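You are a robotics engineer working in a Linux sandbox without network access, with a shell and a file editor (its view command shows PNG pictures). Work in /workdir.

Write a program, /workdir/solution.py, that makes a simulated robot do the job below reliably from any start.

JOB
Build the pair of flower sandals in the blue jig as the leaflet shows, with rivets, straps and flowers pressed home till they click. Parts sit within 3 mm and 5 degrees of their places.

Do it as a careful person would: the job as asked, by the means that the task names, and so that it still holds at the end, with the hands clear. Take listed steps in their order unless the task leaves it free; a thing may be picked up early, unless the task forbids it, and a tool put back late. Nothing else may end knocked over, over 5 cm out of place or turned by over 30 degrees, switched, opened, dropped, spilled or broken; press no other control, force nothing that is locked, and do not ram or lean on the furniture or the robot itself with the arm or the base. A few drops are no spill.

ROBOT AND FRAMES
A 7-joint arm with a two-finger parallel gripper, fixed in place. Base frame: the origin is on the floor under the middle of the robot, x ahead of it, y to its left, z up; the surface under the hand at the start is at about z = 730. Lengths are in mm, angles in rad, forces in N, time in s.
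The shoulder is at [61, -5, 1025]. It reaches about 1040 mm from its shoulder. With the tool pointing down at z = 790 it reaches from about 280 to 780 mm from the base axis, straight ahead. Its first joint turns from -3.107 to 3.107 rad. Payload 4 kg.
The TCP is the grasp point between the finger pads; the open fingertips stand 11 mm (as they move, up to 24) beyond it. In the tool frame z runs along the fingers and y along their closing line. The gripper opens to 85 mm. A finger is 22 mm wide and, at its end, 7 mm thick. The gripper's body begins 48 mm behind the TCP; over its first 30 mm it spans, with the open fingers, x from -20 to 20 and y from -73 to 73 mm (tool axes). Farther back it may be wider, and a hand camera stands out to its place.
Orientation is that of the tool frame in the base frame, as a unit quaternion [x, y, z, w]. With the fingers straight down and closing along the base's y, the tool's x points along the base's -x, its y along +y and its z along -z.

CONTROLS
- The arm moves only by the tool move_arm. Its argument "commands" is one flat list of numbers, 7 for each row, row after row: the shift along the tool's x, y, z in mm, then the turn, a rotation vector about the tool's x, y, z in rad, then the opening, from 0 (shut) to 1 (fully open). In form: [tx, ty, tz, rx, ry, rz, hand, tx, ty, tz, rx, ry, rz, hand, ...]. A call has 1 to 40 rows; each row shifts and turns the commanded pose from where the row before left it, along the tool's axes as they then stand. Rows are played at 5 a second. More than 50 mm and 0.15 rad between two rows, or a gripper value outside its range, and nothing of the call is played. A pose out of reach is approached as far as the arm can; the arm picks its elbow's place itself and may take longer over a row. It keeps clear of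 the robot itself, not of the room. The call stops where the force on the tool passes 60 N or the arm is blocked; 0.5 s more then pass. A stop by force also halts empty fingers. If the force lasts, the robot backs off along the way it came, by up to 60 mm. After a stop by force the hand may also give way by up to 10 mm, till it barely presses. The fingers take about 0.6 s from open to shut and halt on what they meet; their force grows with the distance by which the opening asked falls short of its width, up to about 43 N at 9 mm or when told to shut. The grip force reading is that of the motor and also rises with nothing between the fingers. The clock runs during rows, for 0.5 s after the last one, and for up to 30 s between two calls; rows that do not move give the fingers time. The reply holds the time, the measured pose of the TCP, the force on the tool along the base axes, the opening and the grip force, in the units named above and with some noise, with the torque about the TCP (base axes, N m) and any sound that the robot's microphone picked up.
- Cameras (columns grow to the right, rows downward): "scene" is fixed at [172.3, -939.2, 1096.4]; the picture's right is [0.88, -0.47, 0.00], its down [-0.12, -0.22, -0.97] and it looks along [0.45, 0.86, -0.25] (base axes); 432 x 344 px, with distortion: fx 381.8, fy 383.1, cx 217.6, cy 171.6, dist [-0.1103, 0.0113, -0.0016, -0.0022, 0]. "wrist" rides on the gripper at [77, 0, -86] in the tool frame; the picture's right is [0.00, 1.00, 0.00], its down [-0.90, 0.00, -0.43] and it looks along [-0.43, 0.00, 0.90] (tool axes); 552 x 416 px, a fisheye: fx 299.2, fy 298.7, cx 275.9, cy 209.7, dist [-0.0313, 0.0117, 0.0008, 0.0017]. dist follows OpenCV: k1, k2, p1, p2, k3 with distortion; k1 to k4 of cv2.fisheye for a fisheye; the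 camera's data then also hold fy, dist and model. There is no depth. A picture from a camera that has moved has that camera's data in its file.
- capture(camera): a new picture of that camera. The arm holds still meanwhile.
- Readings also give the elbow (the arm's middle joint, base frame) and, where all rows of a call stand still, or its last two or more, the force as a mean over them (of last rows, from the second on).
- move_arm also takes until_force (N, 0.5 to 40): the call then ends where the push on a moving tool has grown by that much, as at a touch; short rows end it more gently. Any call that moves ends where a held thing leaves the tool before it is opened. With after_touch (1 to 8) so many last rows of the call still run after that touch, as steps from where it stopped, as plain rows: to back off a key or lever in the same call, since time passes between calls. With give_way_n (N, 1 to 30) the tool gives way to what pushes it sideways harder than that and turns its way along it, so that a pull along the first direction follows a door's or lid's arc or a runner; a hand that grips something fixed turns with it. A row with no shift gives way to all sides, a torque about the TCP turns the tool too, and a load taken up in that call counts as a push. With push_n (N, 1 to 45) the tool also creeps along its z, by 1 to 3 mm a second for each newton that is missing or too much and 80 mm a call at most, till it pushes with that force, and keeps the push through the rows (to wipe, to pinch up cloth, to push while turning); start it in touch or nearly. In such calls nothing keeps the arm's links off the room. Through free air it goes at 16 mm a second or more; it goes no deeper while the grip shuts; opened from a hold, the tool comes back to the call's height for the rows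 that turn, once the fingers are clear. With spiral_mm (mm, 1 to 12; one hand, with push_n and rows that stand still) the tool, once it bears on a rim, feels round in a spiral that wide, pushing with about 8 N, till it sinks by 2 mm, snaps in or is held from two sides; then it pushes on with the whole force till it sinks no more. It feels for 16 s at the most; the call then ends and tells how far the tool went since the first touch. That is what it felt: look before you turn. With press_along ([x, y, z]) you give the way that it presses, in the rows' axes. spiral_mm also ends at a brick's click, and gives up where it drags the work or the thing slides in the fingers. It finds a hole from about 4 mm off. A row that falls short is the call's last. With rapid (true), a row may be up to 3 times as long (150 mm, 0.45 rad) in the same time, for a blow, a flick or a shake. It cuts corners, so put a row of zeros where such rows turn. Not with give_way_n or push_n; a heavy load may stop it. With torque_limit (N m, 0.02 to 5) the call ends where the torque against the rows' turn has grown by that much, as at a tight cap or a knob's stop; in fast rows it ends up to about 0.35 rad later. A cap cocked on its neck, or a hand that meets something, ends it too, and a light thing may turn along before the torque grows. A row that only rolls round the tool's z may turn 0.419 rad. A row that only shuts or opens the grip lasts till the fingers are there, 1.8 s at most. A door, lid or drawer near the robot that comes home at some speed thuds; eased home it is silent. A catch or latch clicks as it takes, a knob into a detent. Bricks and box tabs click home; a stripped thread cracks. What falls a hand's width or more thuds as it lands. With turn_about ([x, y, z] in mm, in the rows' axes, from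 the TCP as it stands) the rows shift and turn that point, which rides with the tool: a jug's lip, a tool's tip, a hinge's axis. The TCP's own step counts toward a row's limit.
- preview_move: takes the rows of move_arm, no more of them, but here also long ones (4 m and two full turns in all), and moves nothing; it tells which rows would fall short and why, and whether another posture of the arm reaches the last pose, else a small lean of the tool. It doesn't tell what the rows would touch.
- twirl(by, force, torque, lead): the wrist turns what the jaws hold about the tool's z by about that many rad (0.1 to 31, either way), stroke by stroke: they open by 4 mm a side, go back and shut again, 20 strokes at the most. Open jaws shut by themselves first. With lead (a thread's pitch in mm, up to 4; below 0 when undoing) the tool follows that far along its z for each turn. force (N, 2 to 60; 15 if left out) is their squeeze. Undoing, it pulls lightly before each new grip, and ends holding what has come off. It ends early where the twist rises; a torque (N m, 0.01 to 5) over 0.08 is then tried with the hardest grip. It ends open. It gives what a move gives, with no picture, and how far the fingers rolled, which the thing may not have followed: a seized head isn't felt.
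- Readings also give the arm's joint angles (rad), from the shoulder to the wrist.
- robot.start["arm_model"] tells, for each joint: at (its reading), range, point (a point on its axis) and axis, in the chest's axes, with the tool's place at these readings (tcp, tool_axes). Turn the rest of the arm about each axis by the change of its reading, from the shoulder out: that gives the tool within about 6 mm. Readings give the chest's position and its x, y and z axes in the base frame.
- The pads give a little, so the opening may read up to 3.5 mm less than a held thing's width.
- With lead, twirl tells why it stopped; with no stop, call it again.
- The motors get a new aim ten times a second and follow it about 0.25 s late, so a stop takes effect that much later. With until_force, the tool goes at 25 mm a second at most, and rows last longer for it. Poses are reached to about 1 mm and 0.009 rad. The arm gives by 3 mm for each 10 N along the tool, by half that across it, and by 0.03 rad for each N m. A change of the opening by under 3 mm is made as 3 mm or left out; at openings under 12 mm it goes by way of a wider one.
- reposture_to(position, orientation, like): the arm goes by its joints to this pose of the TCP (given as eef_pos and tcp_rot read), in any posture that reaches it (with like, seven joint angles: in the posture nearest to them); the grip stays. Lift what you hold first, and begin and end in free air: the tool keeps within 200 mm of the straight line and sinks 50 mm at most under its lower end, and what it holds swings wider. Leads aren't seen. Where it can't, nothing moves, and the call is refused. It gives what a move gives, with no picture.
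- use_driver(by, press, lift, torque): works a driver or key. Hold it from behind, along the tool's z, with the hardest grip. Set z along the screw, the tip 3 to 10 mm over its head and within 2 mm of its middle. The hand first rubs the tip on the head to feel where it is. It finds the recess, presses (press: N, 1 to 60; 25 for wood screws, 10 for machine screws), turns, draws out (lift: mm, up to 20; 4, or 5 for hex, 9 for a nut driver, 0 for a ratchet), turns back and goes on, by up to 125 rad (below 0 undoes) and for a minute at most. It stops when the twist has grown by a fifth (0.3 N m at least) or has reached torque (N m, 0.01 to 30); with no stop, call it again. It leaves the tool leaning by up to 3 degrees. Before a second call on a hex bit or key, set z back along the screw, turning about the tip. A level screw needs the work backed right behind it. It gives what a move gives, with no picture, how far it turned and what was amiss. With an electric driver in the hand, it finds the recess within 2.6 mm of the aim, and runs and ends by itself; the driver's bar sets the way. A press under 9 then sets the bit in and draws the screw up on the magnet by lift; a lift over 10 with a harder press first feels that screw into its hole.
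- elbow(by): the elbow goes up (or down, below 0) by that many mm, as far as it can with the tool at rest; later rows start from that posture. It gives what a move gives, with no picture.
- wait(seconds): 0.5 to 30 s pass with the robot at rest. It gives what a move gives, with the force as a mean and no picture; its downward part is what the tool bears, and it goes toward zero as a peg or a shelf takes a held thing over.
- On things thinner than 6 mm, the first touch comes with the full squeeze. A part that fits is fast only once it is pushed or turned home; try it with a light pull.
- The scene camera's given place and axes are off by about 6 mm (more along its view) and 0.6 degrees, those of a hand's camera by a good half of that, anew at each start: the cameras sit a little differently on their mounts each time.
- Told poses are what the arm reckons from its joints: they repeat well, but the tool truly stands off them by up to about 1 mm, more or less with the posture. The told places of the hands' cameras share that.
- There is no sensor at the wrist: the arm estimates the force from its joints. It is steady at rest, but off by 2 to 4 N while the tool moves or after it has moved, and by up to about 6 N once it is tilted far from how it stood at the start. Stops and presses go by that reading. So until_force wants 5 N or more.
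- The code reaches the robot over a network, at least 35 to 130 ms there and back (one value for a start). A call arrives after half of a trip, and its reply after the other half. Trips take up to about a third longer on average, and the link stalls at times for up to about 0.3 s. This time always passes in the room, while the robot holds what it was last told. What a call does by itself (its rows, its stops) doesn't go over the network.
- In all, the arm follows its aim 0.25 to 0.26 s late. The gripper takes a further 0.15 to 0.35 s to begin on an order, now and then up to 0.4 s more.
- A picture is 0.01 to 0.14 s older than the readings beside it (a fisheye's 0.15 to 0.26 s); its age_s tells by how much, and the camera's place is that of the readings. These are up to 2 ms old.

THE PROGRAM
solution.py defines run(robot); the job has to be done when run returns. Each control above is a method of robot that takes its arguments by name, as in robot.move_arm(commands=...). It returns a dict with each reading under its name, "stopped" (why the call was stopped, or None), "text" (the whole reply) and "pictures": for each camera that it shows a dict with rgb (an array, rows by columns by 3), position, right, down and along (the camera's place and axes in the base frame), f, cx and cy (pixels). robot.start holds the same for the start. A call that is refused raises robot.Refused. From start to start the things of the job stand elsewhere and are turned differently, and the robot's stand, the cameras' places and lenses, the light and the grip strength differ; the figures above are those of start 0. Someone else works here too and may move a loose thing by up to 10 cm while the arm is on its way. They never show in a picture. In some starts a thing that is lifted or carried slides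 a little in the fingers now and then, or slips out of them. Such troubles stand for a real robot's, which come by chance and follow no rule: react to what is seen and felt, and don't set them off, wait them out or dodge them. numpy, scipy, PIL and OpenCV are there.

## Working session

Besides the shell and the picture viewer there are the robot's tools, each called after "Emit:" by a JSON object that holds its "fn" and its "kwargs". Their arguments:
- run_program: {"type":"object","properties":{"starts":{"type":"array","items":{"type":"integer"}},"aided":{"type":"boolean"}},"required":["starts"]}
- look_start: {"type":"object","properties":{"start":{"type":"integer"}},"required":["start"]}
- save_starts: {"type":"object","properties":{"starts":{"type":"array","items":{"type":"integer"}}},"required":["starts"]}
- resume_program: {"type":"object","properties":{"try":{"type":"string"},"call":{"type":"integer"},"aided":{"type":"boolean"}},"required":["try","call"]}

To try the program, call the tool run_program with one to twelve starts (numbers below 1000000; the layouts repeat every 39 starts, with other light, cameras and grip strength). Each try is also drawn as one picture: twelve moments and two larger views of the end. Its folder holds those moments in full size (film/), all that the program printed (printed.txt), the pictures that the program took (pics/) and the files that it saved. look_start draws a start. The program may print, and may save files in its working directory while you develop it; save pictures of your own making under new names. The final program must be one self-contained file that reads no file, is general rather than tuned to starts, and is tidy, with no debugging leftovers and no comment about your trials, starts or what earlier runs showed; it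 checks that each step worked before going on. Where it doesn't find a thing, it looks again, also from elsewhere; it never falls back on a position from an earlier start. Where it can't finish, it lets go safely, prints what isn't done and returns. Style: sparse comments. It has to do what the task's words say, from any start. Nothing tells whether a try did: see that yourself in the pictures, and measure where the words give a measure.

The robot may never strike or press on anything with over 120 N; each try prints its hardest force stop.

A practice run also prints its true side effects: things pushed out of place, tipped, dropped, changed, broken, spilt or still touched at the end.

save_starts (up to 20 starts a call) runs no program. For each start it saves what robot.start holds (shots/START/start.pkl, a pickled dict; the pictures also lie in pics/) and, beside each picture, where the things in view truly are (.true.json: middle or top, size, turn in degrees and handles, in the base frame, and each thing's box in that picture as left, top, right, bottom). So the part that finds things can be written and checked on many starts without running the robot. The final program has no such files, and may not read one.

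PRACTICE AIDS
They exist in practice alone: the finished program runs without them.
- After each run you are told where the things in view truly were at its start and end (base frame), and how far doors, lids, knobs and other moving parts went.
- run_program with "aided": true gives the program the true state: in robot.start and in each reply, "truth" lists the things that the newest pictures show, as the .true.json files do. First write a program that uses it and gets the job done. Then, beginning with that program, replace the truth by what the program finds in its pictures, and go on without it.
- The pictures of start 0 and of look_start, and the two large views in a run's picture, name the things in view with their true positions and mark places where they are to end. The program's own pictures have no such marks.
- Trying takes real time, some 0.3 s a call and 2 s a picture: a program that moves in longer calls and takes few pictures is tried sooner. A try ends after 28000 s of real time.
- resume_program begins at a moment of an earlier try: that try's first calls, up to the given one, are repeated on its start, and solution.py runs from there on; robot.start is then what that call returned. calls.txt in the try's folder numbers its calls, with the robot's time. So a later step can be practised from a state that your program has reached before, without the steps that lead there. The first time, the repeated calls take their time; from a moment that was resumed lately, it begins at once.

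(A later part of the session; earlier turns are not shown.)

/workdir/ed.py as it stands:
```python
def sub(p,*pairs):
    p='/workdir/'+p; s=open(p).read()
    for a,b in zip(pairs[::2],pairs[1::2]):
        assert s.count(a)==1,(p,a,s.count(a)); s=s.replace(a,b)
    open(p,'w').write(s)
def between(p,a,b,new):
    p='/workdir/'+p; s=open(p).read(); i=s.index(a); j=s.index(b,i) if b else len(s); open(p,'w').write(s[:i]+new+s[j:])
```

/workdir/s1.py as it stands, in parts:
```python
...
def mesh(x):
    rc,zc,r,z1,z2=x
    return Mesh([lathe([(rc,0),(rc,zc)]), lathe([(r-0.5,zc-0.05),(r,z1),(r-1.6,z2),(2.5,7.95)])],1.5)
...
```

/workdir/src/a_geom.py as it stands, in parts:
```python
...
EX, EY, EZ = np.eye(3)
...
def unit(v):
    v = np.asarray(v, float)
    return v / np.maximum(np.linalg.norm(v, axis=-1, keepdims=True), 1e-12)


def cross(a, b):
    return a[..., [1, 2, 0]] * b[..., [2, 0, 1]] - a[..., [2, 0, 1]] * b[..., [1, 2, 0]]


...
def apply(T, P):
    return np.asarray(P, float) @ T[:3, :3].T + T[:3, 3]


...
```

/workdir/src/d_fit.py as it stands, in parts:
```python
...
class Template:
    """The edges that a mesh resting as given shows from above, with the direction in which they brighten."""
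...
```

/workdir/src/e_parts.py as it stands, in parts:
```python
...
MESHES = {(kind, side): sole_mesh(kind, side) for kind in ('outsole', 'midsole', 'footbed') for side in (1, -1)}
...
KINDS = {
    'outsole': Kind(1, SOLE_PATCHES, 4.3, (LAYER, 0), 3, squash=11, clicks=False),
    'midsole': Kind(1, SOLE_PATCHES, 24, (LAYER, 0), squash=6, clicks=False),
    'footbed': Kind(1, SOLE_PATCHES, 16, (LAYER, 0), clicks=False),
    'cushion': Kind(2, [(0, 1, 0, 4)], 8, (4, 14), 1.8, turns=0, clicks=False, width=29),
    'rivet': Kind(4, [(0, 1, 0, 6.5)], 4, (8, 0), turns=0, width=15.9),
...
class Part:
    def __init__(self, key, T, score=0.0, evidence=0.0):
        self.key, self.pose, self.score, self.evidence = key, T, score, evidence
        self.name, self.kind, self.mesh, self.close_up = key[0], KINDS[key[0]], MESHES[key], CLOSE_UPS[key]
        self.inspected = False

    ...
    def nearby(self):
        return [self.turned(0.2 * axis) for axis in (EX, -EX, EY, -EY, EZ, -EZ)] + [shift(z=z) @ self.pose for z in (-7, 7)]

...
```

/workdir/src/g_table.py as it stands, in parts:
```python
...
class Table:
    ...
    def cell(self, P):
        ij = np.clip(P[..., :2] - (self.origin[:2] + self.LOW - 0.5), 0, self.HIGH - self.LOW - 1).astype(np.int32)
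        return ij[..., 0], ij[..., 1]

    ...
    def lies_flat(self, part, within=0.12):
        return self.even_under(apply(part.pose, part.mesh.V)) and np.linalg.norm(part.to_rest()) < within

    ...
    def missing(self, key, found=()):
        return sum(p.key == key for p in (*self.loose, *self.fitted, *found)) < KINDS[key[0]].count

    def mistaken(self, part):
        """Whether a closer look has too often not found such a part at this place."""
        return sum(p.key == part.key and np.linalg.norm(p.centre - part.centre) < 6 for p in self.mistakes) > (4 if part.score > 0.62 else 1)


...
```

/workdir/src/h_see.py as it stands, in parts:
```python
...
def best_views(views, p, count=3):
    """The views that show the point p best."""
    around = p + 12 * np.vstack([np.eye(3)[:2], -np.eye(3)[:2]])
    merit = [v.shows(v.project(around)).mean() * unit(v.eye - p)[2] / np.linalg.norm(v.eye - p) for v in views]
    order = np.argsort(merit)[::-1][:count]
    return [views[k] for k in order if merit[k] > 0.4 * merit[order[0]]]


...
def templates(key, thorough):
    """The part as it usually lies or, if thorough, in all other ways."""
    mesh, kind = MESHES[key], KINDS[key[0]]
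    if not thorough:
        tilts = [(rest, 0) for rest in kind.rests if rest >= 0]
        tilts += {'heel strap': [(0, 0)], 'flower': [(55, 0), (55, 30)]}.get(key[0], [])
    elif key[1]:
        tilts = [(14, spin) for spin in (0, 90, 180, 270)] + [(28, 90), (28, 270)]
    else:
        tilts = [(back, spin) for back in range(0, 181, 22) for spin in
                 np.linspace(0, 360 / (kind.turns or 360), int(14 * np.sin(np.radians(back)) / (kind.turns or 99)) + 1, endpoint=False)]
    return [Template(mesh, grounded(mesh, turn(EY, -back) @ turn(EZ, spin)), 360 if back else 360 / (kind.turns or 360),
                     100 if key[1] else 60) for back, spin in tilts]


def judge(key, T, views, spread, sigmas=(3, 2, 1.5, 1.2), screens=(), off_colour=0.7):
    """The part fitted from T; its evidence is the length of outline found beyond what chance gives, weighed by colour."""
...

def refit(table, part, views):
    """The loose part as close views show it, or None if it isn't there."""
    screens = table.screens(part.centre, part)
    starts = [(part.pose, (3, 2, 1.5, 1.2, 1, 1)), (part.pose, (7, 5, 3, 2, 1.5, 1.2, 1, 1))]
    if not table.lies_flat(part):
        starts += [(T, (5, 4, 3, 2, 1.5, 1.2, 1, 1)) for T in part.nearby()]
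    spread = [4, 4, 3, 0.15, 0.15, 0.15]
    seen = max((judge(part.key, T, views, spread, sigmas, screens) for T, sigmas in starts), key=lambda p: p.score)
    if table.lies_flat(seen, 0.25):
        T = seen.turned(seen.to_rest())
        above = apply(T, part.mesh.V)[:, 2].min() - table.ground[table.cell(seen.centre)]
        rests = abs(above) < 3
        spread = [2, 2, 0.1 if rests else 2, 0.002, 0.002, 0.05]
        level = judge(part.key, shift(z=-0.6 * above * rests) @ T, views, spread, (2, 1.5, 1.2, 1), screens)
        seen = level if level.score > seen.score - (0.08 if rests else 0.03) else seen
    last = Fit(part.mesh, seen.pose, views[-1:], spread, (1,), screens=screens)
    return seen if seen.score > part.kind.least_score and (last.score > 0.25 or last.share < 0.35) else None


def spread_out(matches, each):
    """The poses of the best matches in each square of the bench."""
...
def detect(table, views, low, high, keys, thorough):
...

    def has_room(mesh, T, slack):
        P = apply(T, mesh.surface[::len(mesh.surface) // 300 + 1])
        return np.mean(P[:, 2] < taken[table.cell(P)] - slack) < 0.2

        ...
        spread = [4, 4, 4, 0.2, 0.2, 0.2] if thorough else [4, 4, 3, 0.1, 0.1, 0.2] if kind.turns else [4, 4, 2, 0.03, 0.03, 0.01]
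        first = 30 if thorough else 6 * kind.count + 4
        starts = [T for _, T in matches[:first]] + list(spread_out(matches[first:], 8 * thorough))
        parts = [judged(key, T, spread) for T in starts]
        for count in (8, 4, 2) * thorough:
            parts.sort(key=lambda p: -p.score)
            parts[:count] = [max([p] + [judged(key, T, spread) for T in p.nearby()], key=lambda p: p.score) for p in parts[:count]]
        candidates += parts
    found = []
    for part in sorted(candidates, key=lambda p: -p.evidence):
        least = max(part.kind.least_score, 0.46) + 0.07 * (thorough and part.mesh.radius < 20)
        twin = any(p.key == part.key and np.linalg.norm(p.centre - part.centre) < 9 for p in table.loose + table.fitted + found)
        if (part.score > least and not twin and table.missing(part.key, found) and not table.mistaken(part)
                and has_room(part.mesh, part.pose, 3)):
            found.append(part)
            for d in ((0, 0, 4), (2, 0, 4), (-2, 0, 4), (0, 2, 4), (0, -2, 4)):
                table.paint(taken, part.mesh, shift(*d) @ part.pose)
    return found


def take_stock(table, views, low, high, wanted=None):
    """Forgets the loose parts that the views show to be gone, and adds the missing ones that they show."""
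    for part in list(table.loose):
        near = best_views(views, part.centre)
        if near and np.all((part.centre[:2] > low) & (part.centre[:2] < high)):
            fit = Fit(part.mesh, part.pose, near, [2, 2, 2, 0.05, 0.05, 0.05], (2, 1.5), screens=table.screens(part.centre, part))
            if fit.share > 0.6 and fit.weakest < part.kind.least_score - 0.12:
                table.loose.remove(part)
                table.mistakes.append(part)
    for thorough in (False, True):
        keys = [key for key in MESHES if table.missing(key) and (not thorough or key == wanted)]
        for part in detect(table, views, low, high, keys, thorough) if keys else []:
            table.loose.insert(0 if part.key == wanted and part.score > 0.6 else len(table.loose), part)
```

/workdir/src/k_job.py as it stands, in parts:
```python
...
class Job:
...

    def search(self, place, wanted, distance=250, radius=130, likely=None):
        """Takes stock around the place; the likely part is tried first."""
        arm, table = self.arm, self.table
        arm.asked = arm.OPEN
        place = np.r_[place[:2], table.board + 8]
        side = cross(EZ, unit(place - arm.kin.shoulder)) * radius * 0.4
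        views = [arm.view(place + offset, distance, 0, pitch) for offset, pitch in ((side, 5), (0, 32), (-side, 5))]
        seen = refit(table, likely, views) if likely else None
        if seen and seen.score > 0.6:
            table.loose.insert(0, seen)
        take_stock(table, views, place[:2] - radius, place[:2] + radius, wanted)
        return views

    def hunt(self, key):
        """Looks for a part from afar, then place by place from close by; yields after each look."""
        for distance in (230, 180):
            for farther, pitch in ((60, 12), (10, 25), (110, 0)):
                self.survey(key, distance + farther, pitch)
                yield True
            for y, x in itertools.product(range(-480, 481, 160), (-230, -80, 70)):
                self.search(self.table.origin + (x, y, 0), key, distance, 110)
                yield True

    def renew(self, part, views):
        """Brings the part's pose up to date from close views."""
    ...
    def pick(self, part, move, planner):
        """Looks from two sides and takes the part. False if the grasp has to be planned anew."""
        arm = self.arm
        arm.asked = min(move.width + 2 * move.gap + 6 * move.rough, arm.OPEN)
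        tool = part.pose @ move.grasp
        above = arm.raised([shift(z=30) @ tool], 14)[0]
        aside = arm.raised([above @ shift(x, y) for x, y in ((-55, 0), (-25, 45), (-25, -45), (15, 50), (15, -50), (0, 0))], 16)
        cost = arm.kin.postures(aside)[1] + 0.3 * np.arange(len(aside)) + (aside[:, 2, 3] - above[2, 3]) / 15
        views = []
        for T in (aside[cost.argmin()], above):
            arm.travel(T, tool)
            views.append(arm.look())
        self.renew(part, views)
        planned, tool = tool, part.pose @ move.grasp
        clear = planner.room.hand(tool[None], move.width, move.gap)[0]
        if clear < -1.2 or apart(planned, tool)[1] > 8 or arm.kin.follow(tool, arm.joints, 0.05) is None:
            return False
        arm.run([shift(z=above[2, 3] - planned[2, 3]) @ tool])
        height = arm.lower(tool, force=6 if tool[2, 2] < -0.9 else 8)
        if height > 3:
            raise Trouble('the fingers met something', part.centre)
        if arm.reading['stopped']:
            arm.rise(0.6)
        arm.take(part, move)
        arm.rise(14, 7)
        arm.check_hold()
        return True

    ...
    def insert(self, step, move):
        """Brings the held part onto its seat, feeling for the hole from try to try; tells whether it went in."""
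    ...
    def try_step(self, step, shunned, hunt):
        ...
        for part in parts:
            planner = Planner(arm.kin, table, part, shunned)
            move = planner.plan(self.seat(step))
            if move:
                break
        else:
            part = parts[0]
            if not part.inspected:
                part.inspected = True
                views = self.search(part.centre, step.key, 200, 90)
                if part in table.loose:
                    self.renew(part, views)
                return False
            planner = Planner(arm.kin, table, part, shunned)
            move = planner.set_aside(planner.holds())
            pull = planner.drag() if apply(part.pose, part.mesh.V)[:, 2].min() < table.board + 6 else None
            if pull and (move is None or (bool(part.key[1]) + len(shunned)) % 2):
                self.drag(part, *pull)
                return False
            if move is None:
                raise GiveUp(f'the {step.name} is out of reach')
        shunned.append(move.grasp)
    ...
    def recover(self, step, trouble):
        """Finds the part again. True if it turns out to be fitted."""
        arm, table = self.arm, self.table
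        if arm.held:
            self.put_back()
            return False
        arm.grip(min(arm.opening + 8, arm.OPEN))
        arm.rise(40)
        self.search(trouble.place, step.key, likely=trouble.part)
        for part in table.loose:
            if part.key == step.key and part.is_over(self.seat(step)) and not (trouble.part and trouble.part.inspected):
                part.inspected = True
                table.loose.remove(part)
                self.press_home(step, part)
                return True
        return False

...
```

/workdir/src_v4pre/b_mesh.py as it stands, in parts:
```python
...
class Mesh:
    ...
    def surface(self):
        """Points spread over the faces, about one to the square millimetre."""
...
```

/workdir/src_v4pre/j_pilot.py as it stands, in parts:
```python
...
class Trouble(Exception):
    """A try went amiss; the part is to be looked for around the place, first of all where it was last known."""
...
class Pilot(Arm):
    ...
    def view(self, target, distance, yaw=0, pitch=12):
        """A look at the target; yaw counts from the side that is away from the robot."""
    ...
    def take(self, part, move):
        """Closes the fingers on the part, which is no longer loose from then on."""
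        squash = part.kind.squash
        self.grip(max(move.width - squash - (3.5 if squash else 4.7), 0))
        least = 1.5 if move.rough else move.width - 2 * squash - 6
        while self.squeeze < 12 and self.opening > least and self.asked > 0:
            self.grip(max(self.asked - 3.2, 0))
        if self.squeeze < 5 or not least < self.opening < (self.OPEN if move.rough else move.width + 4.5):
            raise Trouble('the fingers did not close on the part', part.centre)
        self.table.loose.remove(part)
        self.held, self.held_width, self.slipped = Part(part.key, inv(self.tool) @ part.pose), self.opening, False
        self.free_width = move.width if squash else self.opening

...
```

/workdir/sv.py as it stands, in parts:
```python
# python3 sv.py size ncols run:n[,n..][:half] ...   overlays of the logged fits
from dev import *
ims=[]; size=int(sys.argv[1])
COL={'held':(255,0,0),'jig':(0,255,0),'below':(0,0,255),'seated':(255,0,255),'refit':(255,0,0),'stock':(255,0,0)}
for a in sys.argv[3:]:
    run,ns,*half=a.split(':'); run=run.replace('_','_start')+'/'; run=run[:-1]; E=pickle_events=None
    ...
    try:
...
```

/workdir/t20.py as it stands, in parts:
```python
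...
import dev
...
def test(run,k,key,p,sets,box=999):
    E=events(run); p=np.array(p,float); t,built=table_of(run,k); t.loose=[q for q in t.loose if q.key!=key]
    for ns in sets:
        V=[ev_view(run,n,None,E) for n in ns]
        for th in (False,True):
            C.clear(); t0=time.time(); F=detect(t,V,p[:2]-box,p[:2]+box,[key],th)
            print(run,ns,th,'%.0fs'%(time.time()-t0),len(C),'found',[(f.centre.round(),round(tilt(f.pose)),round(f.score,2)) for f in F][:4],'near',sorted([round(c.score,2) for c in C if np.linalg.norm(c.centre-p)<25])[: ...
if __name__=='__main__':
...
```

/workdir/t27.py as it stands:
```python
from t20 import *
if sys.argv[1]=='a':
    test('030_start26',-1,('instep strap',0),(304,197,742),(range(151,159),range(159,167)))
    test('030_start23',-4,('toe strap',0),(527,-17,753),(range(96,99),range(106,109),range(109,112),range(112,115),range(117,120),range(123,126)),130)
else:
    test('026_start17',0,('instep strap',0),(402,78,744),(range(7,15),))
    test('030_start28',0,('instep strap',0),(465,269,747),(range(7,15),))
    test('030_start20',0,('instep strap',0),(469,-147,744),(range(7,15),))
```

```bash
cd /workdir && python3 - <<'EOF'
from ed import *
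between('src/h_see.py','def refit(','    if table.lies_flat(seen, 0.25)','''def improved(part, judged):
    """The best fit that is reached by starting anew from nearby poses."""
    for _ in range(3):
        best = max(map(judged, part.nearby()), key=lambda p: p.score)
        if best.score < part.score + 0.015:
            break
        part = best
    return part


def refit(table, part, views):
    """The loose part as close views show it, or None if it isn't there."""
    screens = table.screens(part.centre, part)
    spread = [4, 4, 3, 0.15, 0.15, 0.15]
    seen = max((judge(part.key, part.pose, views, spread, (*wide, 3, 2, 1.5, 1.2, 1, 1), screens) for wide in ((), (7, 5))),
               key=lambda p: p.score)
    if seen.score > 0.3 and not (table.lies_flat(part) and table.lies_flat(seen)):
        seen = improved(seen, lambda T: judge(part.key, T, views, spread, (5, 4, 3, 2, 1.5, 1.2, 1, 1), screens))
''')
between('src/h_see.py','    def has_room(','    found = []\n    for part in sorted(candidates','''    def can_lie(mesh, T, slack):
        P = apply(T, mesh.surface[::len(mesh.surface) // 300 + 1])
        above = P[:, 2] - taken[table.cell(P)]
        return np.mean(above < -slack) < 0.2 and above.min() < slack + 2

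    def judged(key, T):
        near = best_views(views, apply(T, MESHES[key].centre))
        spread = [4, 4, 4, 0.2, 0.2, 0.2] if thorough else [4, 4, 3, 0.1, 0.1, 0.2] if KINDS[key[0]].turns else [4, 4, 2, 0.03, 0.03, 0.01]
        part = judge(key, T, near, spread, off_colour=0.7 * bool(key[1])) if len(near) > thorough else None
        return part if part and can_lie(part.mesh, part.pose, 4) else Part(key, T)

    candidates = []
    for key in keys:
        count = KINDS[key[0]].count
        matches = [match for template in templates(key, thorough)
                   for floor, allowed in floors + [(table.board + 8, on_board)] * (key[0] == 'cushion')
                   for match in relief.matches(template, floor, allowed & inside, *((0.28, 60) if thorough else (0.4, 4 * count + 4)))
                   if can_lie(template.mesh, match[1], 8)]
        matches.sort(key=lambda m: -m[0])
        first = 30 if thorough else 8 * count + 4
        starts = [T for _, T in matches[:first]] + list(spread_out(matches[first:], 8 * thorough))
        parts = sorted((judged(key, T) for T in starts), key=lambda p: -p.score)
        candidates += [improved(p, functools.partial(judged, key)) if 0.3 < p.score < 0.66 and k < 2 * count + 6 * thorough else p
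                       for k, p in enumerate(parts)]
''')
sub('src/h_see.py','and has_room(part.mesh, part.pose, 3)):','and can_lie(part.mesh, part.pose, 3)):')
EOF
sed -i "s/round(f.score,2)/float(round(f.score,2))/; s/round(c.score,2) for/float(round(c.score,2)) for/; s/\[::-1\]\[:8\]/[::-1][:2]/" t20.py
python3 t27.py a > /tmp/a.txt 2>&1 & python3 t27.py b | sed 's/array//g'; wait; cat /tmp/a.txt| sed 's/array//g'
```

```text
026_start17 range(7, 15) False 5s 44 found [(([460., 407., 746.]), 87, 0.67)] near [0.41, 0.39]
026_start17 range(7, 15) True 28s 640 found [(([460., 407., 746.]), 87, 0.67), (([407.,  79., 741.]), 59, 0.56)] near [0.56, 0.56]
030_start28 range(7, 15) False 4s 20 found [(([637., -77., 747.]), 88, 0.74)] near []
030_start28 range(7, 15) True 29s 648 found [(([637., -77., 747.]), 88, 0.74), (([465., 269., 747.]), 111, 0.73)] near [0.73, 0.73]
030_start20 range(7, 15) False 6s 68 found [(([595., 353., 747.]), 86, 0.6), (([ 469., -147.,  744.]), 76, 0.54)] near [0.54, 0.54]
030_start20 range(7, 15) True 27s 628 found [(([595., 353., 747.]), 87, 0.6), (([ 469., -147.,  744.]), 76, 0.54)] near [0.54, 0.54]
030_start26 range(151, 159) False 4s 20 found [] near []
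030_start26 range(151, 159) True 20s 472 found [] near []
030_start26 range(159, 167) False 6s 28 found [(([696., 437., 754.]), 5, 0.46)] near []
030_start26 range(159, 167) True 24s 478 found [(([303., 196., 741.]), 62, 0.61)] near [0.61, 0.61]
030_start23 range(96, 99) False 2s 48 found [(([473., -82., 747.]), 86, 0.74)] near [0.6, 0.6]
030_start23 range(96, 99) True 8s 170 found [(([473., -82., 747.]), 86, 0.74)] near [0.72, 0.72]
030_start23 range(106, 109) False 2s 55 found [(([539., -16., 760.]), 67, 0.56)] near [0.56, 0.56]
030_start23 range(106, 109) True 10s 241 found [(([528., -17., 757.]), 93, 0.72)] near [0.73, 0.72]
030_start23 range(109, 112) False 1s 37 found [(([539., -16., 760.]), 67, 0.56)] near [0.56, 0.56]
030_start23 range(109, 112) True 9s 220 found [(([527., -17., 756.]), 93, 0.73)] near [0.73, 0.73]
030_start23 range(112, 115) False 2s 64 found [(([527., -17., 756.]), 93, 0.72)] near [0.72, 0.72]
030_start23 range(112, 115) True 10s 250 found [(([527., -17., 756.]), 93, 0.72)] near [0.72, 0.72]
030_start23 range(117, 120) False 2s 57 found [(([539., -15., 762.]), 70, 0.57)] near [0.57, 0.57]
030_start23 range(117, 120) True 10s 263 found [(([528., -17., 756.]), 93, 0.73)] near [0.73, 0.73]
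030_start23 range(123, 126) False 2s 51 found [(([538., -17., 760.]), 67, 0.57)] near [0.58, 0.57]
030_start23 range(123, 126) True 9s 250 found [(([528., -17., 756.]), 93, 0.73)] near [0.73, 0.73]
```

```bash
cd /workdir && python3 - <<'EOF'
from ed import *
between('src/k_job.py','    def search(','    def hunt(','''    def search(self, place, wanted, distance=240, radius=130, likely=None):
        """Takes stock around the place, where the likely part is tried first."""
        arm, table = self.arm, self.table
        arm.asked = arm.OPEN
        place = np.r_[place[:2], table.board + 8]
        side = cross(EZ, unit(place - arm.kin.shoulder)) * radius * 0.4
        views = [arm.view(place + offset, distance, 0, pitch) for offset, pitch in ((side, 5), (0, 32), (-side, 5))]
        if likely in table.loose:
            table.loose.remove(likely)
        known, seen = list(table.loose), likely and refit(table, likely, views)
        if seen and seen.score > (0.55 if table.lies_flat(seen) else 0.62):
            table.loose.insert(0, seen)
        take_stock(table, views, place[:2] - radius, place[:2] + radius, wanted)
        if seen and table.missing(wanted) and not table.mistaken(seen) and not table.has_twin(seen):
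            table.loose.append(seen)
        for part in table.loose:
            if part.key == wanted and part not in known:
                part.pose, part.inspected = (refit(table, part, views) or part).pose, True

''')
sub('src/k_job.py','''                part.inspected = True
                views = self.search(part.centre, step.key, 200, 90)
                if part in table.loose:
                    self.renew(part, views)
                return False
''','''                self.search(part.centre, step.key, 200, 90, part)
                return False
''',
"raise Trouble('the fingers met something', part.centre)","raise Trouble('the fingers met something', part.centre, part)",
'''not (trouble.part and trouble.part.inspected):
                part.inspected = True
''','''not (trouble.part and trouble.part.retried):
                part.retried = True
''')
sub('src/j_pilot.py',"raise Trouble('the fingers did not close on the part', part.centre)","raise Trouble('the fingers did not close on the part', part.centre, part)")
sub('src/e_parts.py','self.inspected = False','self.inspected = self.retried = False')
sub('src/g_table.py','''    def mistaken(''','''    def has_twin(self, part, found=()):
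        return any(p.key == part.key and np.linalg.norm(p.centre - part.centre) < max(9, 0.6 * part.mesh.radius)
                   for p in (*self.loose, *self.fitted, *found))

    def mistaken(''')
sub('src/h_see.py','''        twin = any(p.key == part.key and np.linalg.norm(p.centre - part.centre) < 9 for p in table.loose + table.fitted + found)
        if (part.score > least and not twin and table.missing(part.key, found) and not table.mistaken(part)
''','''        if (part.score > least and table.missing(part.key, found) and not table.has_twin(part, found) and not table.mistaken(part)
''',
'''            table.loose.insert(0 if''','''            if thorough or part.key != wanted or part.score > 0.62 or table.lies_flat(part):
                table.loose.insert(0 if''')
between('src/h_see.py','    """The part as it usually lies','    return [Template(','''    """The part as it usually lies and, if thorough, in all other ways."""
    mesh, kind = MESHES[key], KINDS[key[0]]
    tilts = [(rest, 0) for rest in kind.rests if rest >= 0] + {'heel strap': [(0, 0)], 'flower': [(55, 0), (55, 30)]}.get(key[0], [])
    if thorough and key[1]:
        tilts += [(14, spin) for spin in (0, 90, 180, 270)] + [(28, 90), (28, 270)]
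    elif thorough:
        tilts += [(back, spin) for back in range(22, 181, 22) for spin in
                  np.linspace(0, 360 / (kind.turns or 360), int(14 * np.sin(np.radians(back)) / (kind.turns or 99)) + 1, endpoint=False)]
''')
EOF
sed -n 60,185p src/h_see.py
```

```text
    return np.min(shares, axis=0) if shares else NO_COLOUR


def colour_fits(name, green, blue):
    yellow = green - blue
    if name in ('cushion', 'toe strap'):
        return green < 0.82 and yellow < 0.15
    if name in ('outsole', 'instep strap'):
        return green > 0.76 and blue > 0.52 and yellow < 0.3
    return green > 0.55 and yellow > {'rivet': 0.25, 'midsole': 0.2, 'heel strap': 0}.get(name, 0.1)


@functools.cache
def templates(key, thorough):
    """The part as it usually lies and, if thorough, in all other ways."""
    mesh, kind = MESHES[key], KINDS[key[0]]
    tilts = [(rest, 0) for rest in kind.rests if rest >= 0] + {'heel strap': [(0, 0)], 'flower': [(55, 0), (55, 30)]}.get(key[0], [])
    if thorough and key[1]:
        tilts += [(14, spin) for spin in (0, 90, 180, 270)] + [(28, 90), (28, 270)]
    elif thorough:
        tilts += [(back, spin) for back in range(22, 181, 22) for spin in
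                  np.linspace(0, 360 / (kind.turns or 360), int(14 * np.sin(np.radians(back)) / (kind.turns or 99)) + 1, endpoint=False)]
    return [Template(mesh, grounded(mesh, turn(EY, -back) @ turn(EZ, spin)), 360 if back else 360 / (kind.turns or 360),
                     100 if key[1] else 60) for back, spin in tilts]


def judge(key, T, views, spread, sigmas=(3, 2, 1.5, 1.2), screens=(), off_colour=0.7):
    """The part fitted from T; its evidence is the length of outline found beyond what chance gives, weighed by colour."""
    mesh = MESHES[key]
    fit = Fit(mesh, T, views, spread, sigmas, screens=screens)
    green, blue = colour_of(mesh, fit.pose, views)
    trust = (fit.share > 0.35) * (1 if colour_fits(key[0], green, blue) else off_colour)
    tone = {'outsole': 1.1 - green + blue, 'midsole': 0.55 + green - blue}.get(key[0], 1)
    return Part(key, fit.pose, trust * min(fit.score, fit.weakest + 0.11), (trust * fit.score - 0.35) * fit.length * tone)


def improved(part, judged):
    """The best fit that is reached by starting anew from nearby poses."""
    for _ in range(3):
        best = max(map(judged, part.nearby()), key=lambda p: p.score)
        if best.score < part.score + 0.015:
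            break
        part = best
    return part


def refit(table, part, views):
    """The loose part as close views show it, or None if it isn't there."""
    screens = table.screens(part.centre, part)
    spread = [4, 4, 3, 0.15, 0.15, 0.15]
    seen = max((judge(part.key, part.pose, views, spread, (*wide, 3, 2, 1.5, 1.2, 1, 1), screens) for wide in ((), (7, 5))),
               key=lambda p: p.score)
    if seen.score > 0.3 and not (table.lies_flat(part) and table.lies_flat(seen)):
        seen = improved(seen, lambda T: judge(part.key, T, views, spread, (5, 4, 3, 2, 1.5, 1.2, 1, 1), screens))
    if table.lies_flat(seen, 0.25):
        T = seen.turned(seen.to_rest())
        above = apply(T, part.mesh.V)[:, 2].min() - table.ground[table.cell(seen.centre)]
        rests = abs(above) < 3
        spread = [2, 2, 0.1 if rests else 2, 0.002, 0.002, 0.05]
        level = judge(part.key, shift(z=-0.6 * above * rests) @ T, views, spread, (2, 1.5, 1.2, 1), screens)
        seen = level if level.score > seen.score - (0.08 if rests else 0.03) else seen
    last = Fit(part.mesh, seen.pose, views[-1:], spread, (1,), screens=screens)
    return seen if seen.score > part.kind.least_score and (last.score > 0.25 or last.share < 0.35) else None


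def spread_out(matches, each):
    """The poses of the best matches in each square of the bench."""
    counts = collections.Counter()
    for _, T in matches:
        square = tuple(T[:2, 3] // 90)
        counts[square] += 1
        if counts[square] <= each:
            yield T


def detect(table, views, low, high, keys, thorough):
    """The missing parts of the given kinds that the views show between two corners."""
    low, high = np.maximum(low, table.origin[:2] + (-275, -580)), np.minimum(high, table.origin[:2] + (140, 580))
    if np.any(high - low < 10):
        return []
    relief = Relief(views, low - 70, high + 70)
    inside = np.all((relief.xy >= low) & (relief.xy <= high), axis=2)
    taken = cv2.dilate(table.heights(table.ground), np.ones((3, 3), np.uint8))
    under = taken[table.cell(relief.xy)]
    taken = np.maximum(taken, cv2.erode(table.fixed, np.ones((5, 5), np.uint8)))
    on_board = np.abs(under - table.board) < 1
    floors = [(table.board, on_board), (table.board - 5, ndimage.minimum_filter(under, 9) < table.board - 1)]
    floors += [(z, np.abs(under - z - 1.5) < 3.6) for z in (table.board + LAYER, *(table.origin[2] + LAYER * np.arange(4)))]

    def can_lie(mesh, T, slack):
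        P = apply(T, mesh.surface[::len(mesh.surface) // 300 + 1])
        above = P[:, 2] - taken[table.cell(P)]
        return np.mean(above < -slack) < 0.2 and above.min() < slack + 2

    def judged(key, T):
        near = best_views(views, apply(T, MESHES[key].centre))
        spread = [4, 4, 4, 0.2, 0.2, 0.2] if thorough else [4, 4, 3, 0.1, 0.1, 0.2] if KINDS[key[0]].turns else [4, 4, 2, 0.03, 0.03, 0.01]
        part = judge(key, T, near, spread, off_colour=0.7 * bool(key[1])) if len(near) > thorough else None
        return part if part and can_lie(part.mesh, part.pose, 4) else Part(key, T)

    candidates = []
    for key in keys:
        count = KINDS[key[0]].count
        matches = [match for template in templates(key, thorough)
                   for floor, allowed in floors + [(table.board + 8, on_board)] * (key[0] == 'cushion')
                   for match in relief.matches(template, floor, allowed & inside, *((0.28, 60) if thorough else (0.4, 4 * count + 4)))
                   if can_lie(template.mesh, match[1], 8)]
        matches.sort(key=lambda m: -m[0])
        first = 30 if thorough else 8 * count + 4
        starts = [T for _, T in matches[:first]] + list(spread_out(matches[first:], 8 * thorough))
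        parts = sorted((judged(key, T) for T in starts), key=lambda p: -p.score)
        candidates += [improved(p, functools.partial(judged, key)) if 0.3 < p.score < 0.66 and k < 2 * count + 6 * thorough else p
                       for k, p in enumerate(parts)]
    found = []
    for part in sorted(candidates, key=lambda p: -p.evidence):
        least = max(part.kind.least_score, 0.46) + 0.07 * (thorough and part.mesh.radius < 20)
        if (part.score > least and table.missing(part.key, found) and not table.has_twin(part, found) and not table.mistaken(part)
                and can_lie(part.mesh, part.pose, 3)):
            found.append(part)
            for d in ((0, 0, 4), (2, 0, 4), (-2, 0, 4), (0, 2, 4), (0, -2, 4)):
                table.paint(taken, part.mesh, shift(*d) @ part.pose)
    return found


def take_stock(table, views, low, high, wanted=None):
    """Forgets the loose parts that the views show to be gone, and adds the missing ones that they show."""
```

```bash
cd /workdir; sed -n 58,80p runs/030_start20/log.txt | cut -c1-220; awk '$1>=164 && $1<=171 || $1>=214 && $1<=221' runs/030_start20/moves.txt | cut -c1-230; sed -n 55,66p runs/030_start28/log.txt | cut -c1-220
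```

```text
 197 c154 == STEP left footbed q [ 0.1  1.   0.   1.   0.   1.1 -0.1] wall 261
 209 c163 stock v37 ('footbed', 1) gone [] new [] missing []
 209 c163   refit v39 ('footbed', 1) 0.85 [722.6 507.7 740. ] y122.5 t1.1 moved [-1.  -0.2  0.4] [-1.3  1.2  0. ] 
 209 c163  DRAG ('footbed', 1) [722.3 507.5 774.4] yaw 30 pitch 25 [ -65.  -112.6    0. ]
 216 c167   settle [ 0.5 -0.4  0.3] [-0.1 -0.1 -0.1]
 219 c168   lower f7 left 6.6 STOP F[ 1.5 -1.7  2.9] xy[1.  0.2] w0.0
 235 c179 stock v40 ('footbed', 1) gone [] new ["('footbed', 1) [722. 511. 744.] t1 0.82"] missing []
 244 c188 stock v43 ('footbed', 1) gone [] new [] missing []
 244 c188   refit v45 ('footbed', 1) 0.84 [723.2 508.2 740. ] y123.4 t0.8 moved [-0.3  0.4 -0.2] [-0.5  0.2 -0.2] 
 244 c188  DRAG ('footbed', 1) [722.9 508.1 774.4] yaw 30 pitch 25 [ -65.  -112.6    0. ]
 251 c191   settle [ 0.5 -0.2 -0.1] [0.  0.2 0.2]
 253 c192   lower f7 left 6.6  F[ 0.6 -1.9  8.2] xy[0.6 0.6] w0.0
 271 c204 stock v46 ('footbed', 1) gone [] new ["('footbed', 1) [721. 511. 744.] t1 0.81"] missing []
 280 c213 stock v49 ('footbed', 1) gone [] new [] missing []
 280 c213   refit v51 ('footbed', 1) 0.84 [722.7 508.3 740.2] y124.1 t0.9 moved [-0.4  0.4 -0.1] [-0.4  0.1 -0.2] 
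 280 c213  DRAG ('footbed', 1) [722.4 508.2 774.6] yaw 30 pitch 25 [ -65.  -112.6    0. ]
 288 c217   settle [-0.   0.2 -0.2] [-0.1 -0.   0. ]
 290 c218   lower f7 left 6.4 STOP F[ 0.6 -0.3  1.8] xy[0.5 0.6] w0.0
 307 c229 stock v52 ('footbed', 1) gone [] new ["('footbed', 1) [659. 405. 744.] t1 0.85"] missing []
 307 c229  pick ('footbed', 1) final [634.2 416.3 759.3] yaw 155 pitch -0 w61 g8 -> [748.9 152.3 788.7] yaw -0 pitch 0
 316 c235   refit v56 ('footbed', 1) 0.78 [662.2 402.1 739.4] y154.4 t0.1 moved [-0.1 -0.9 -0.7] [-0.3  0.4 -0.2] 
 319 c237   lower f6 left -0.3  F[0.9 0.5 2.2] xy[ 0.1 -1.1] w77.3
 321 c238   grip 60.8 of 61.1 f22 off [0.8 0.8 0. ] [0.2 0.1 0.2]
164 214.1 move_arm 3  [720.7 507.5 791.4] yaw 30 pitch 25 F [2.6 0.6 0.8] w 0.0 28.6 q [ 0.66  1.26 -0.08  0.57  0.18  0.88 -0.23] 
165 214.8 move_arm 1  [721.  507.7 785.1] yaw 30 pitch 25 F [ 4.6 -1.3 -0.1] w 0.0 28.5 q [ 0.66  1.27 -0.08  0.58  0.18  0.87 -0.23] 
166 215.6 move_arm 1  [721.  507.6 786.7] yaw 30 pitch 25 F [3.3 0.4 0.2] w 0.0 28.1 q [ 0.66  1.27 -0.08  0.58  0.18  0.87 -0.23] 
167 216.4 move_arm 1  [722.8 507.1 786.7] yaw 30 pitch 25 F [ 1.  -0.7 -1.3] w 0.0 28.8 q [ 0.66  1.27 -0.08  0.57  0.18  0.88 -0.23] 
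168 218.8 move_arm 8 {'until_force': 7} [723.3 507.7 774. ] yaw 30 pitch 25 F [ 1.5 -1.7  2.9] w 0.0 29.2 q [ 0.66  1.29 -0.08  0.56  0.18  0.86 -0.23] stopped in row 8: the force on the tool changed by as much as was asked; the c
169 224.3 move_arm 25 {'push_n': 10, 'press_along': [-0.4220191926909369, -0.0020240728666232194, 0.9065846370469338]} [661.8 402.2 766.1] yaw 30 pitch 26 F [ 3.6  5.6 10.1] w 0.0 28.9 q [ 0.56  1.   -0.07  1.31  0.21  0.38 -0.23]
170 225.5 move_arm 2  [658.7 394.3 789.9] yaw 30 pitch 25 F [ 1.7 -1.   0.4] w 0.0 29.0 q [ 0.56  0.95 -0.07  1.31  0.2   0.45 -0.22] 
171 227.9 move_arm 6  [610.6 438.2 903.3] yaw 38 pitch 5 F [ 1.5 -0.9 -0.3] w 85.1 0.0 q [ 0.64  1.05 -0.1   0.59  0.09  1.42 -0.04] 
214 285.3 move_arm 3  [723.4 507.5 792.3] yaw 30 pitch 25 F [ 1.8 -2.6 -0.4] w 0.0 28.0 q [ 0.66  1.27 -0.05  0.56  0.14  0.89 -0.21] 
215 286.0 move_arm 1  [723.7 508.  787.5] yaw 30 pitch 25 F [1.3 1.2 2.2] w 0.0 27.3 q [ 0.66  1.27 -0.05  0.56  0.14  0.88 -0.21] 
216 286.8 move_arm 1  [722.9 507.4 786.3] yaw 30 pitch 25 F [1.1 0.4 0.4] w 0.0 28.0 q [ 0.67  1.27 -0.05  0.57  0.14  0.87 -0.21] 
217 287.6 move_arm 1  [722.4 508.4 786.4] yaw 30 pitch 25 F [1.8 0.1 0.7] w 0.0 27.7 q [ 0.67  1.27 -0.05  0.56  0.14  0.88 -0.21] 
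218 289.9 move_arm 8 {'until_force': 7} [722.9 508.8 774. ] yaw 30 pitch 25 F [ 0.6 -0.3  1.8] w 0.0 27.7 q [ 0.67  1.29 -0.05  0.56  0.14  0.86 -0.21] stopped in row 8: the force on the tool changed by as much as was asked; the c
219 295.5 move_arm 25 {'push_n': 10, 'press_along': [-0.4220191926909369, -0.0020240728666232194, 0.9065846370469338]} [661.  398.8 773.7] yaw 30 pitch 26 F [ 4.5 -0.6  7.9] w 0.0 25.9 q [ 0.57  0.98 -0.05  1.3   0.17  0.41 -0.21]
220 297.3 move_arm 2  [658.6 396.2 801. ] yaw 30 pitch 25 F [ 2.  -0.2  0.7] w 0.0 27.7 q [ 0.56  0.94 -0.06  1.29  0.16  0.48 -0.19] 
221 300.0 move_arm 4  [608.8 437.9 902.5] yaw 38 pitch 5 F [ 1.1 -1.3  1.2] w 85.1 0.0 q [ 0.64  1.04 -0.13  0.62  0.12  1.39 -0.04] 
 206 c149 stock v32 ('footbed', 1) gone [] new [] missing [('instep strap', 0)]
 206 c149   refit v34 ('footbed', 1) 0.86 [800.2 569.8 739.7] y115.8 t1.1 moved [-0.5 -0.6  0.4] [-0.2  0.1 -0.1] 
 206 c149  DRAG ('footbed', 1) [792.1 565.1 772.5] yaw 30 pitch 45 [-99. -99.   0.]
 214 c153   settle [ 0.3  0.5 -1.7] [ 0.  -0.1 -0.3]
 217 c154   lower f7 left 6.8 STOP F[ 0.3 -0.2  0.4] xy[0.6 0.6] w0.0
 234 c165 stock v35 ('footbed', 1) gone [] new ["('footbed', 1) [716. 489. 744.] t1 0.91"] missing [('instep strap', 0)]
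 243 c174 stock v38 ('footbed', 1) gone [] new [] missing [('instep strap', 0)]
 243 c174   refit v40 ('footbed', 1) 0.91 [717.5 486.1 739.7] y119.1 t0.1 moved [-0.2 -0.2 -0.2] [-0.2  0.6  0. ] 
 243 c174  DRAG ('footbed', 1) [717.3 486.1 774.1] yaw 10 pitch 25 [ -65.  -112.6    0. ]
 250 c178   settle [ 0.4 -0.1  0.4] [ 0.   0.1 -0. ]
 253 c179   lower f7 left 6.8  F[-2.3 -0.2  6.7] xy[0.4 0.5] w0.0
 270 c191 stock v41 ('footbed', 1) gone [] new ["('footbed', 1) [656. 381. 743.] t0 0.91"] missing [('instep strap', 0)]
```

```bash
cd /workdir && python3 - <<'EOF'
import glob,re,numpy as np
for f in sorted(glob.glob('runs/0*_start*/log.txt')):
    L=open(f).read().split('\n')
    for i,l in enumerate(L):
        if ' DRAG ' in l and 'footbed' in l:
            m=re.search(r'\[(.*?)\] yaw (\S+) pitch (\S+) \[(.*?)\]',l); way=np.array(m.group(4).split(),float)
            b=[x for x in L[:i] if 'refit' in x][-1]; p0=np.array(re.search(r'\d \[(.*?)\] y(\S+)',b).group(1).split(),float); y=re.search(r'\] y(\S+) t(\S+)',b).groups()
            a=[x for x in L[i:] if 'stock' in x][:1]; mm=a and re.search(r"footbed', -?1\) \[(.*?)\]",a[0])
            p1=np.array(mm.group(1).split(),float) if mm else p0*np.nan
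            print(f[5:-8],m.group(1),'yaw',m.group(2),'pitch',m.group(3),'way %.0f dir %.0f'%(np.linalg.norm(way),np.degrees(np.arctan2(-way[1],-way[0]))),'got %.0f'%np.linalg.norm((p1-p0)[:2]),y)
EOF
python3 sv.py 480 3 030_20:37,38,39:130
```

```text
017_start0  746.2 -459.4  771.6 yaw -50 pitch 25 way 110 dir -60 got 71 ('72.6', '6.5')
017_start0  717.8 -398.4  772.9 yaw 0 pitch 15 way 40 dir -60 got 38 ('73.7', '0.1')
017_start4 648.4 604.8 772.1 yaw -110 pitch -30 way 140 dir 90 got 95 ('-59.2', '7.1')
017_start4 656.9 517.2 773.2 yaw 40 pitch 15 way 100 dir 75 got 99 ('-62.1', '0.0')
017_start7 651.4 656.7 771.3 yaw 60 pitch 35 way 140 dir 75 got 108 ('-65.8', '5.2')
025_start10 442.  615.3 768.  yaw 10 pitch 6 way 60 dir 30 got 38 ('-13.1', '10.8')
030_start20 722.3 507.5 774.4 yaw 30 pitch 25 way 130 dir 60 got 3 ('122.5', '1.1')
030_start20 722.9 508.1 774.4 yaw 30 pitch 25 way 130 dir 60 got 4 ('123.4', '0.8')
030_start20 722.4 508.2 774.6 yaw 30 pitch 25 way 130 dir 60 got 121 ('124.1', '0.9')
030_start28 792.1 565.1 772.5 yaw 30 pitch 45 way 140 dir 45 got 117 ('115.8', '1.1')
030_start28 717.3 486.1 774.1 yaw 10 pitch 25 way 130 dir 60 got 122 ('119.1', '0.1')
```

View /tmp/m.png

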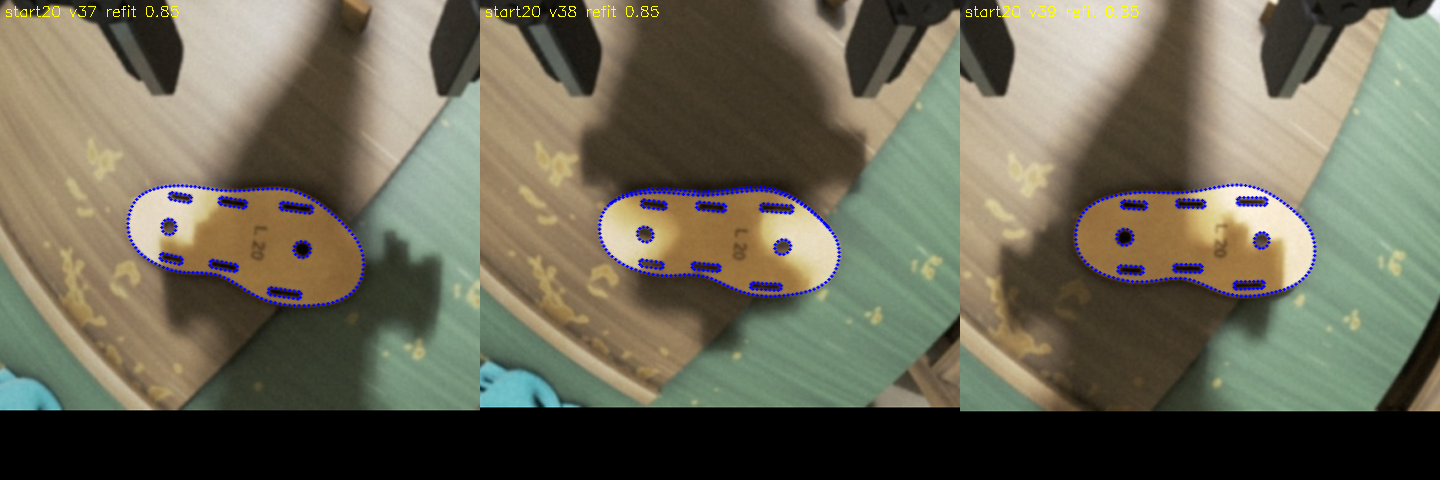

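```bash
cd /workdir && sed -n 75,158p src/f_arm.py; grep -n "def hand_pose" -A6 src/*.py; cat t17.py lim.py xp.py; cat t11.py | head -30
```

```text
    @property
    def joints(self):
        return np.array(self.reading['joint angles'], float)

    @property
    def opening(self):
        return float(self.reading['gripper_width'])

    @property
    def force(self):
        return np.array(self.reading['force'], float)

    @property
    def squeeze(self):
        return float(self.reading['gripper_force'])

    def _play(self, poses, **options):
        rows, before = [], self.aim
        for T in poses:
            step = inv(before) @ T
            rows += [*step[:3, 3], *rotvec(step[:3, :3]), float(np.clip(self.asked / self.OPEN, 0, 1))]
            before = T
        self.reading = self.robot.move_arm(commands=[float(x) for x in rows], **options)
        text = self.reading['text']
        heard = ' '.join(line for line in text.splitlines() if line.startswith('heard'))
        self.snaps += heard.count('snap') - heard.count('pop')
        self.slipped |= 'left the tool' in text
        whole = not self.reading['stopped'] and 'out of reach' not in text
        self.aim = before if whole and 'push_n' not in options else self.tool
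        mm, degrees = apart(self.aim, self.tool)
        if (mm > 2 or degrees > 1.5) and np.linalg.norm(self.force) < 2.5:
            self.aim = self.tool
        return whole

    def run(self, targets, step=48.0, **options):
        """Straight lines through the targets. False if the arm stopped on the way."""
        poses, before = [], self.aim
        for T in targets:
            d = gap(before, T)
            n = int(np.ceil(max(np.linalg.norm(d[:3]) / step, np.linalg.norm(d[3:]) / 0.145, 1e-6)))
            poses += [nudge(before, d * (k + 1) / n) for k in range(n)]
            before = T
        return all(self._play(poses[k:k + 40], **options) for k in range(0, len(poses), 40))

    def rest(self, rows=2, **options):
        return self._play([self.aim] * rows, **options)

    def grip(self, opening):
        self.asked = opening
        self.rest(1)
        return self.opening

    def settle(self, T, within=0.35, tries=6):
        """Comes to T as closely as the joints' steps allow."""
        self.run([T], 15)
        for k in range(tries):
            d = gap(self.tool, T)
            if np.hypot(d[0], d[1]) < within + 0.03 * k and abs(d[2]) < 0.6:
                break
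            self.aim = nudge(self.aim, np.r_[-0.6 * d[:3], 0, 0, 0])
            self.run([T])

    def rise(self, height, step=25.0):
        return self.run([shift(z=height) @ self.aim], step)

    def reposture(self, T, q):
        try:
            self.reading = self.robot.reposture_to(
                position=T[:3, 3].tolist(), orientation=Rotation.from_matrix(T[:3, :3]).as_quat().tolist(), like=q.tolist())
        except self.robot.Refused:
            return False
        self.aim = self.tool
        return not self.reading['stopped']

    def look(self):
        self.rest(1)
        return View(self.robot.capture(camera='wrist')['pictures']['wrist'], self.lens, self.opening)


def hand_pose(p, yaw, pitch=0.0):
    """The tool pointing down at p with its camera toward yaw; pitch raises the camera."""
    return shift(*p) @ turn(EZ, yaw) @ turn(EY, -pitch) @ turn(EX, 180)


src/f_arm.py:154:def hand_pose(p, yaw, pitch=0.0):
src/f_arm.py-155-    """The tool pointing down at p with its camera toward yaw; pitch raises the camera."""
src/f_arm.py-156-    return shift(*p) @ turn(EZ, yaw) @ turn(EY, -pitch) @ turn(EX, 180)
src/f_arm.py-157-
src/f_arm.py-158-
from dev import *
for s in (18,57):
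    t,built=table_of(f'027_start{s}'); kin=Kinematics(start_of(18))
    part=max([p for p in t.loose if p.name=='rivet'],key=lambda p:p.centre[0]); P=Planner(kin,t,part); d=P.drag(); print(t.origin,part.centre,d and (hs(d[0]),d[1]))
    Q=apply(part.pose,part.mesh.surface); print(P.free[t.cell(Q)].min(), [P.free[t.cell(Q-k*EX)].min() for k in (10,20,30)])
_N.update(most=10, each=4)
def custom(robot):
    job = restore(robot)
    part = min((p for p in job.table.loose if p.name == 'rivet'), key=lambda p: -p.centre[0])
    job.renew(part, job.search(part.centre, part.key, 200, 90))
    job.drag(part, *Planner(job.arm.kin, job.table, part).drag())
from dev import *
def goal_of(key,side,J,n=0):
    name=key[0]; P=J@shift(POCKET[0],side*POCKET[1],0)
    if name in ('outsole','midsole','footbed'): return P@shift(z=8*['outsole','midsole','footbed'].index(name))
    if name=='cushion': return P@shift(-POST,0,24)
    if name=='rivet': return P@(shift(-POST,0,28) if n==0 else shift(POST,0,24))
    x,y,_,_=SLOTS['toe strap' if name=='flower' else name]
    return P@shift(x,side*y,16+33.4*(name=='flower'))
for s in map(int,sys.argv[1:]):
    L,V,truth,J=load_cal(s); tb=Table(J); kin=Kinematics(pickle.load(open(RUNS[s]+'/start.pkl','rb')))
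    F=[Part(*p) for p in pickle.load(open(f'/tmp/f{s}.pkl','rb'))]
    for key in MESHES: tb.loose+=[p for p in F if p.key==key][:KINDS[key[0]].count]
    out=[]
    for name in KINDS:
        for n,side in itertools.product(range(2 if name=='rivet' else 1),(1,-1)):
            c=[p for p in tb.loose if p.key in ((name,side),(name,0))]
            if not c: out.append(f'{name}:none'); continue
            p=c[0]; goal=goal_of(p.key,side,J,n); t=time.time(); seq=''
            for _ in range(5):
                pl=Planner(kin,tb,p); m=pl.plan(goal)
                if m is None: seq+='X'; break
                T=p.pose@m.grasp; seq+='%.0f'%np.degrees(np.arccos(-T[2,2]))+('t' if m.gap<5 else '')
                p.pose=m.target
                if m.final: seq+='>%.0f'%np.degrees(np.arccos(-(m.target@m.grasp)[2,2])); break
                seq+=','
            tb.loose.remove(p); p.pose=goal; tb.fitted.append(p)
            out.append(f'{name[:4]}:{seq}'+(f'({time.time()-t:.0f}s)' if time.time()-t>1.5 else ''))
    print(s,' '.join(out),flush=True)
```

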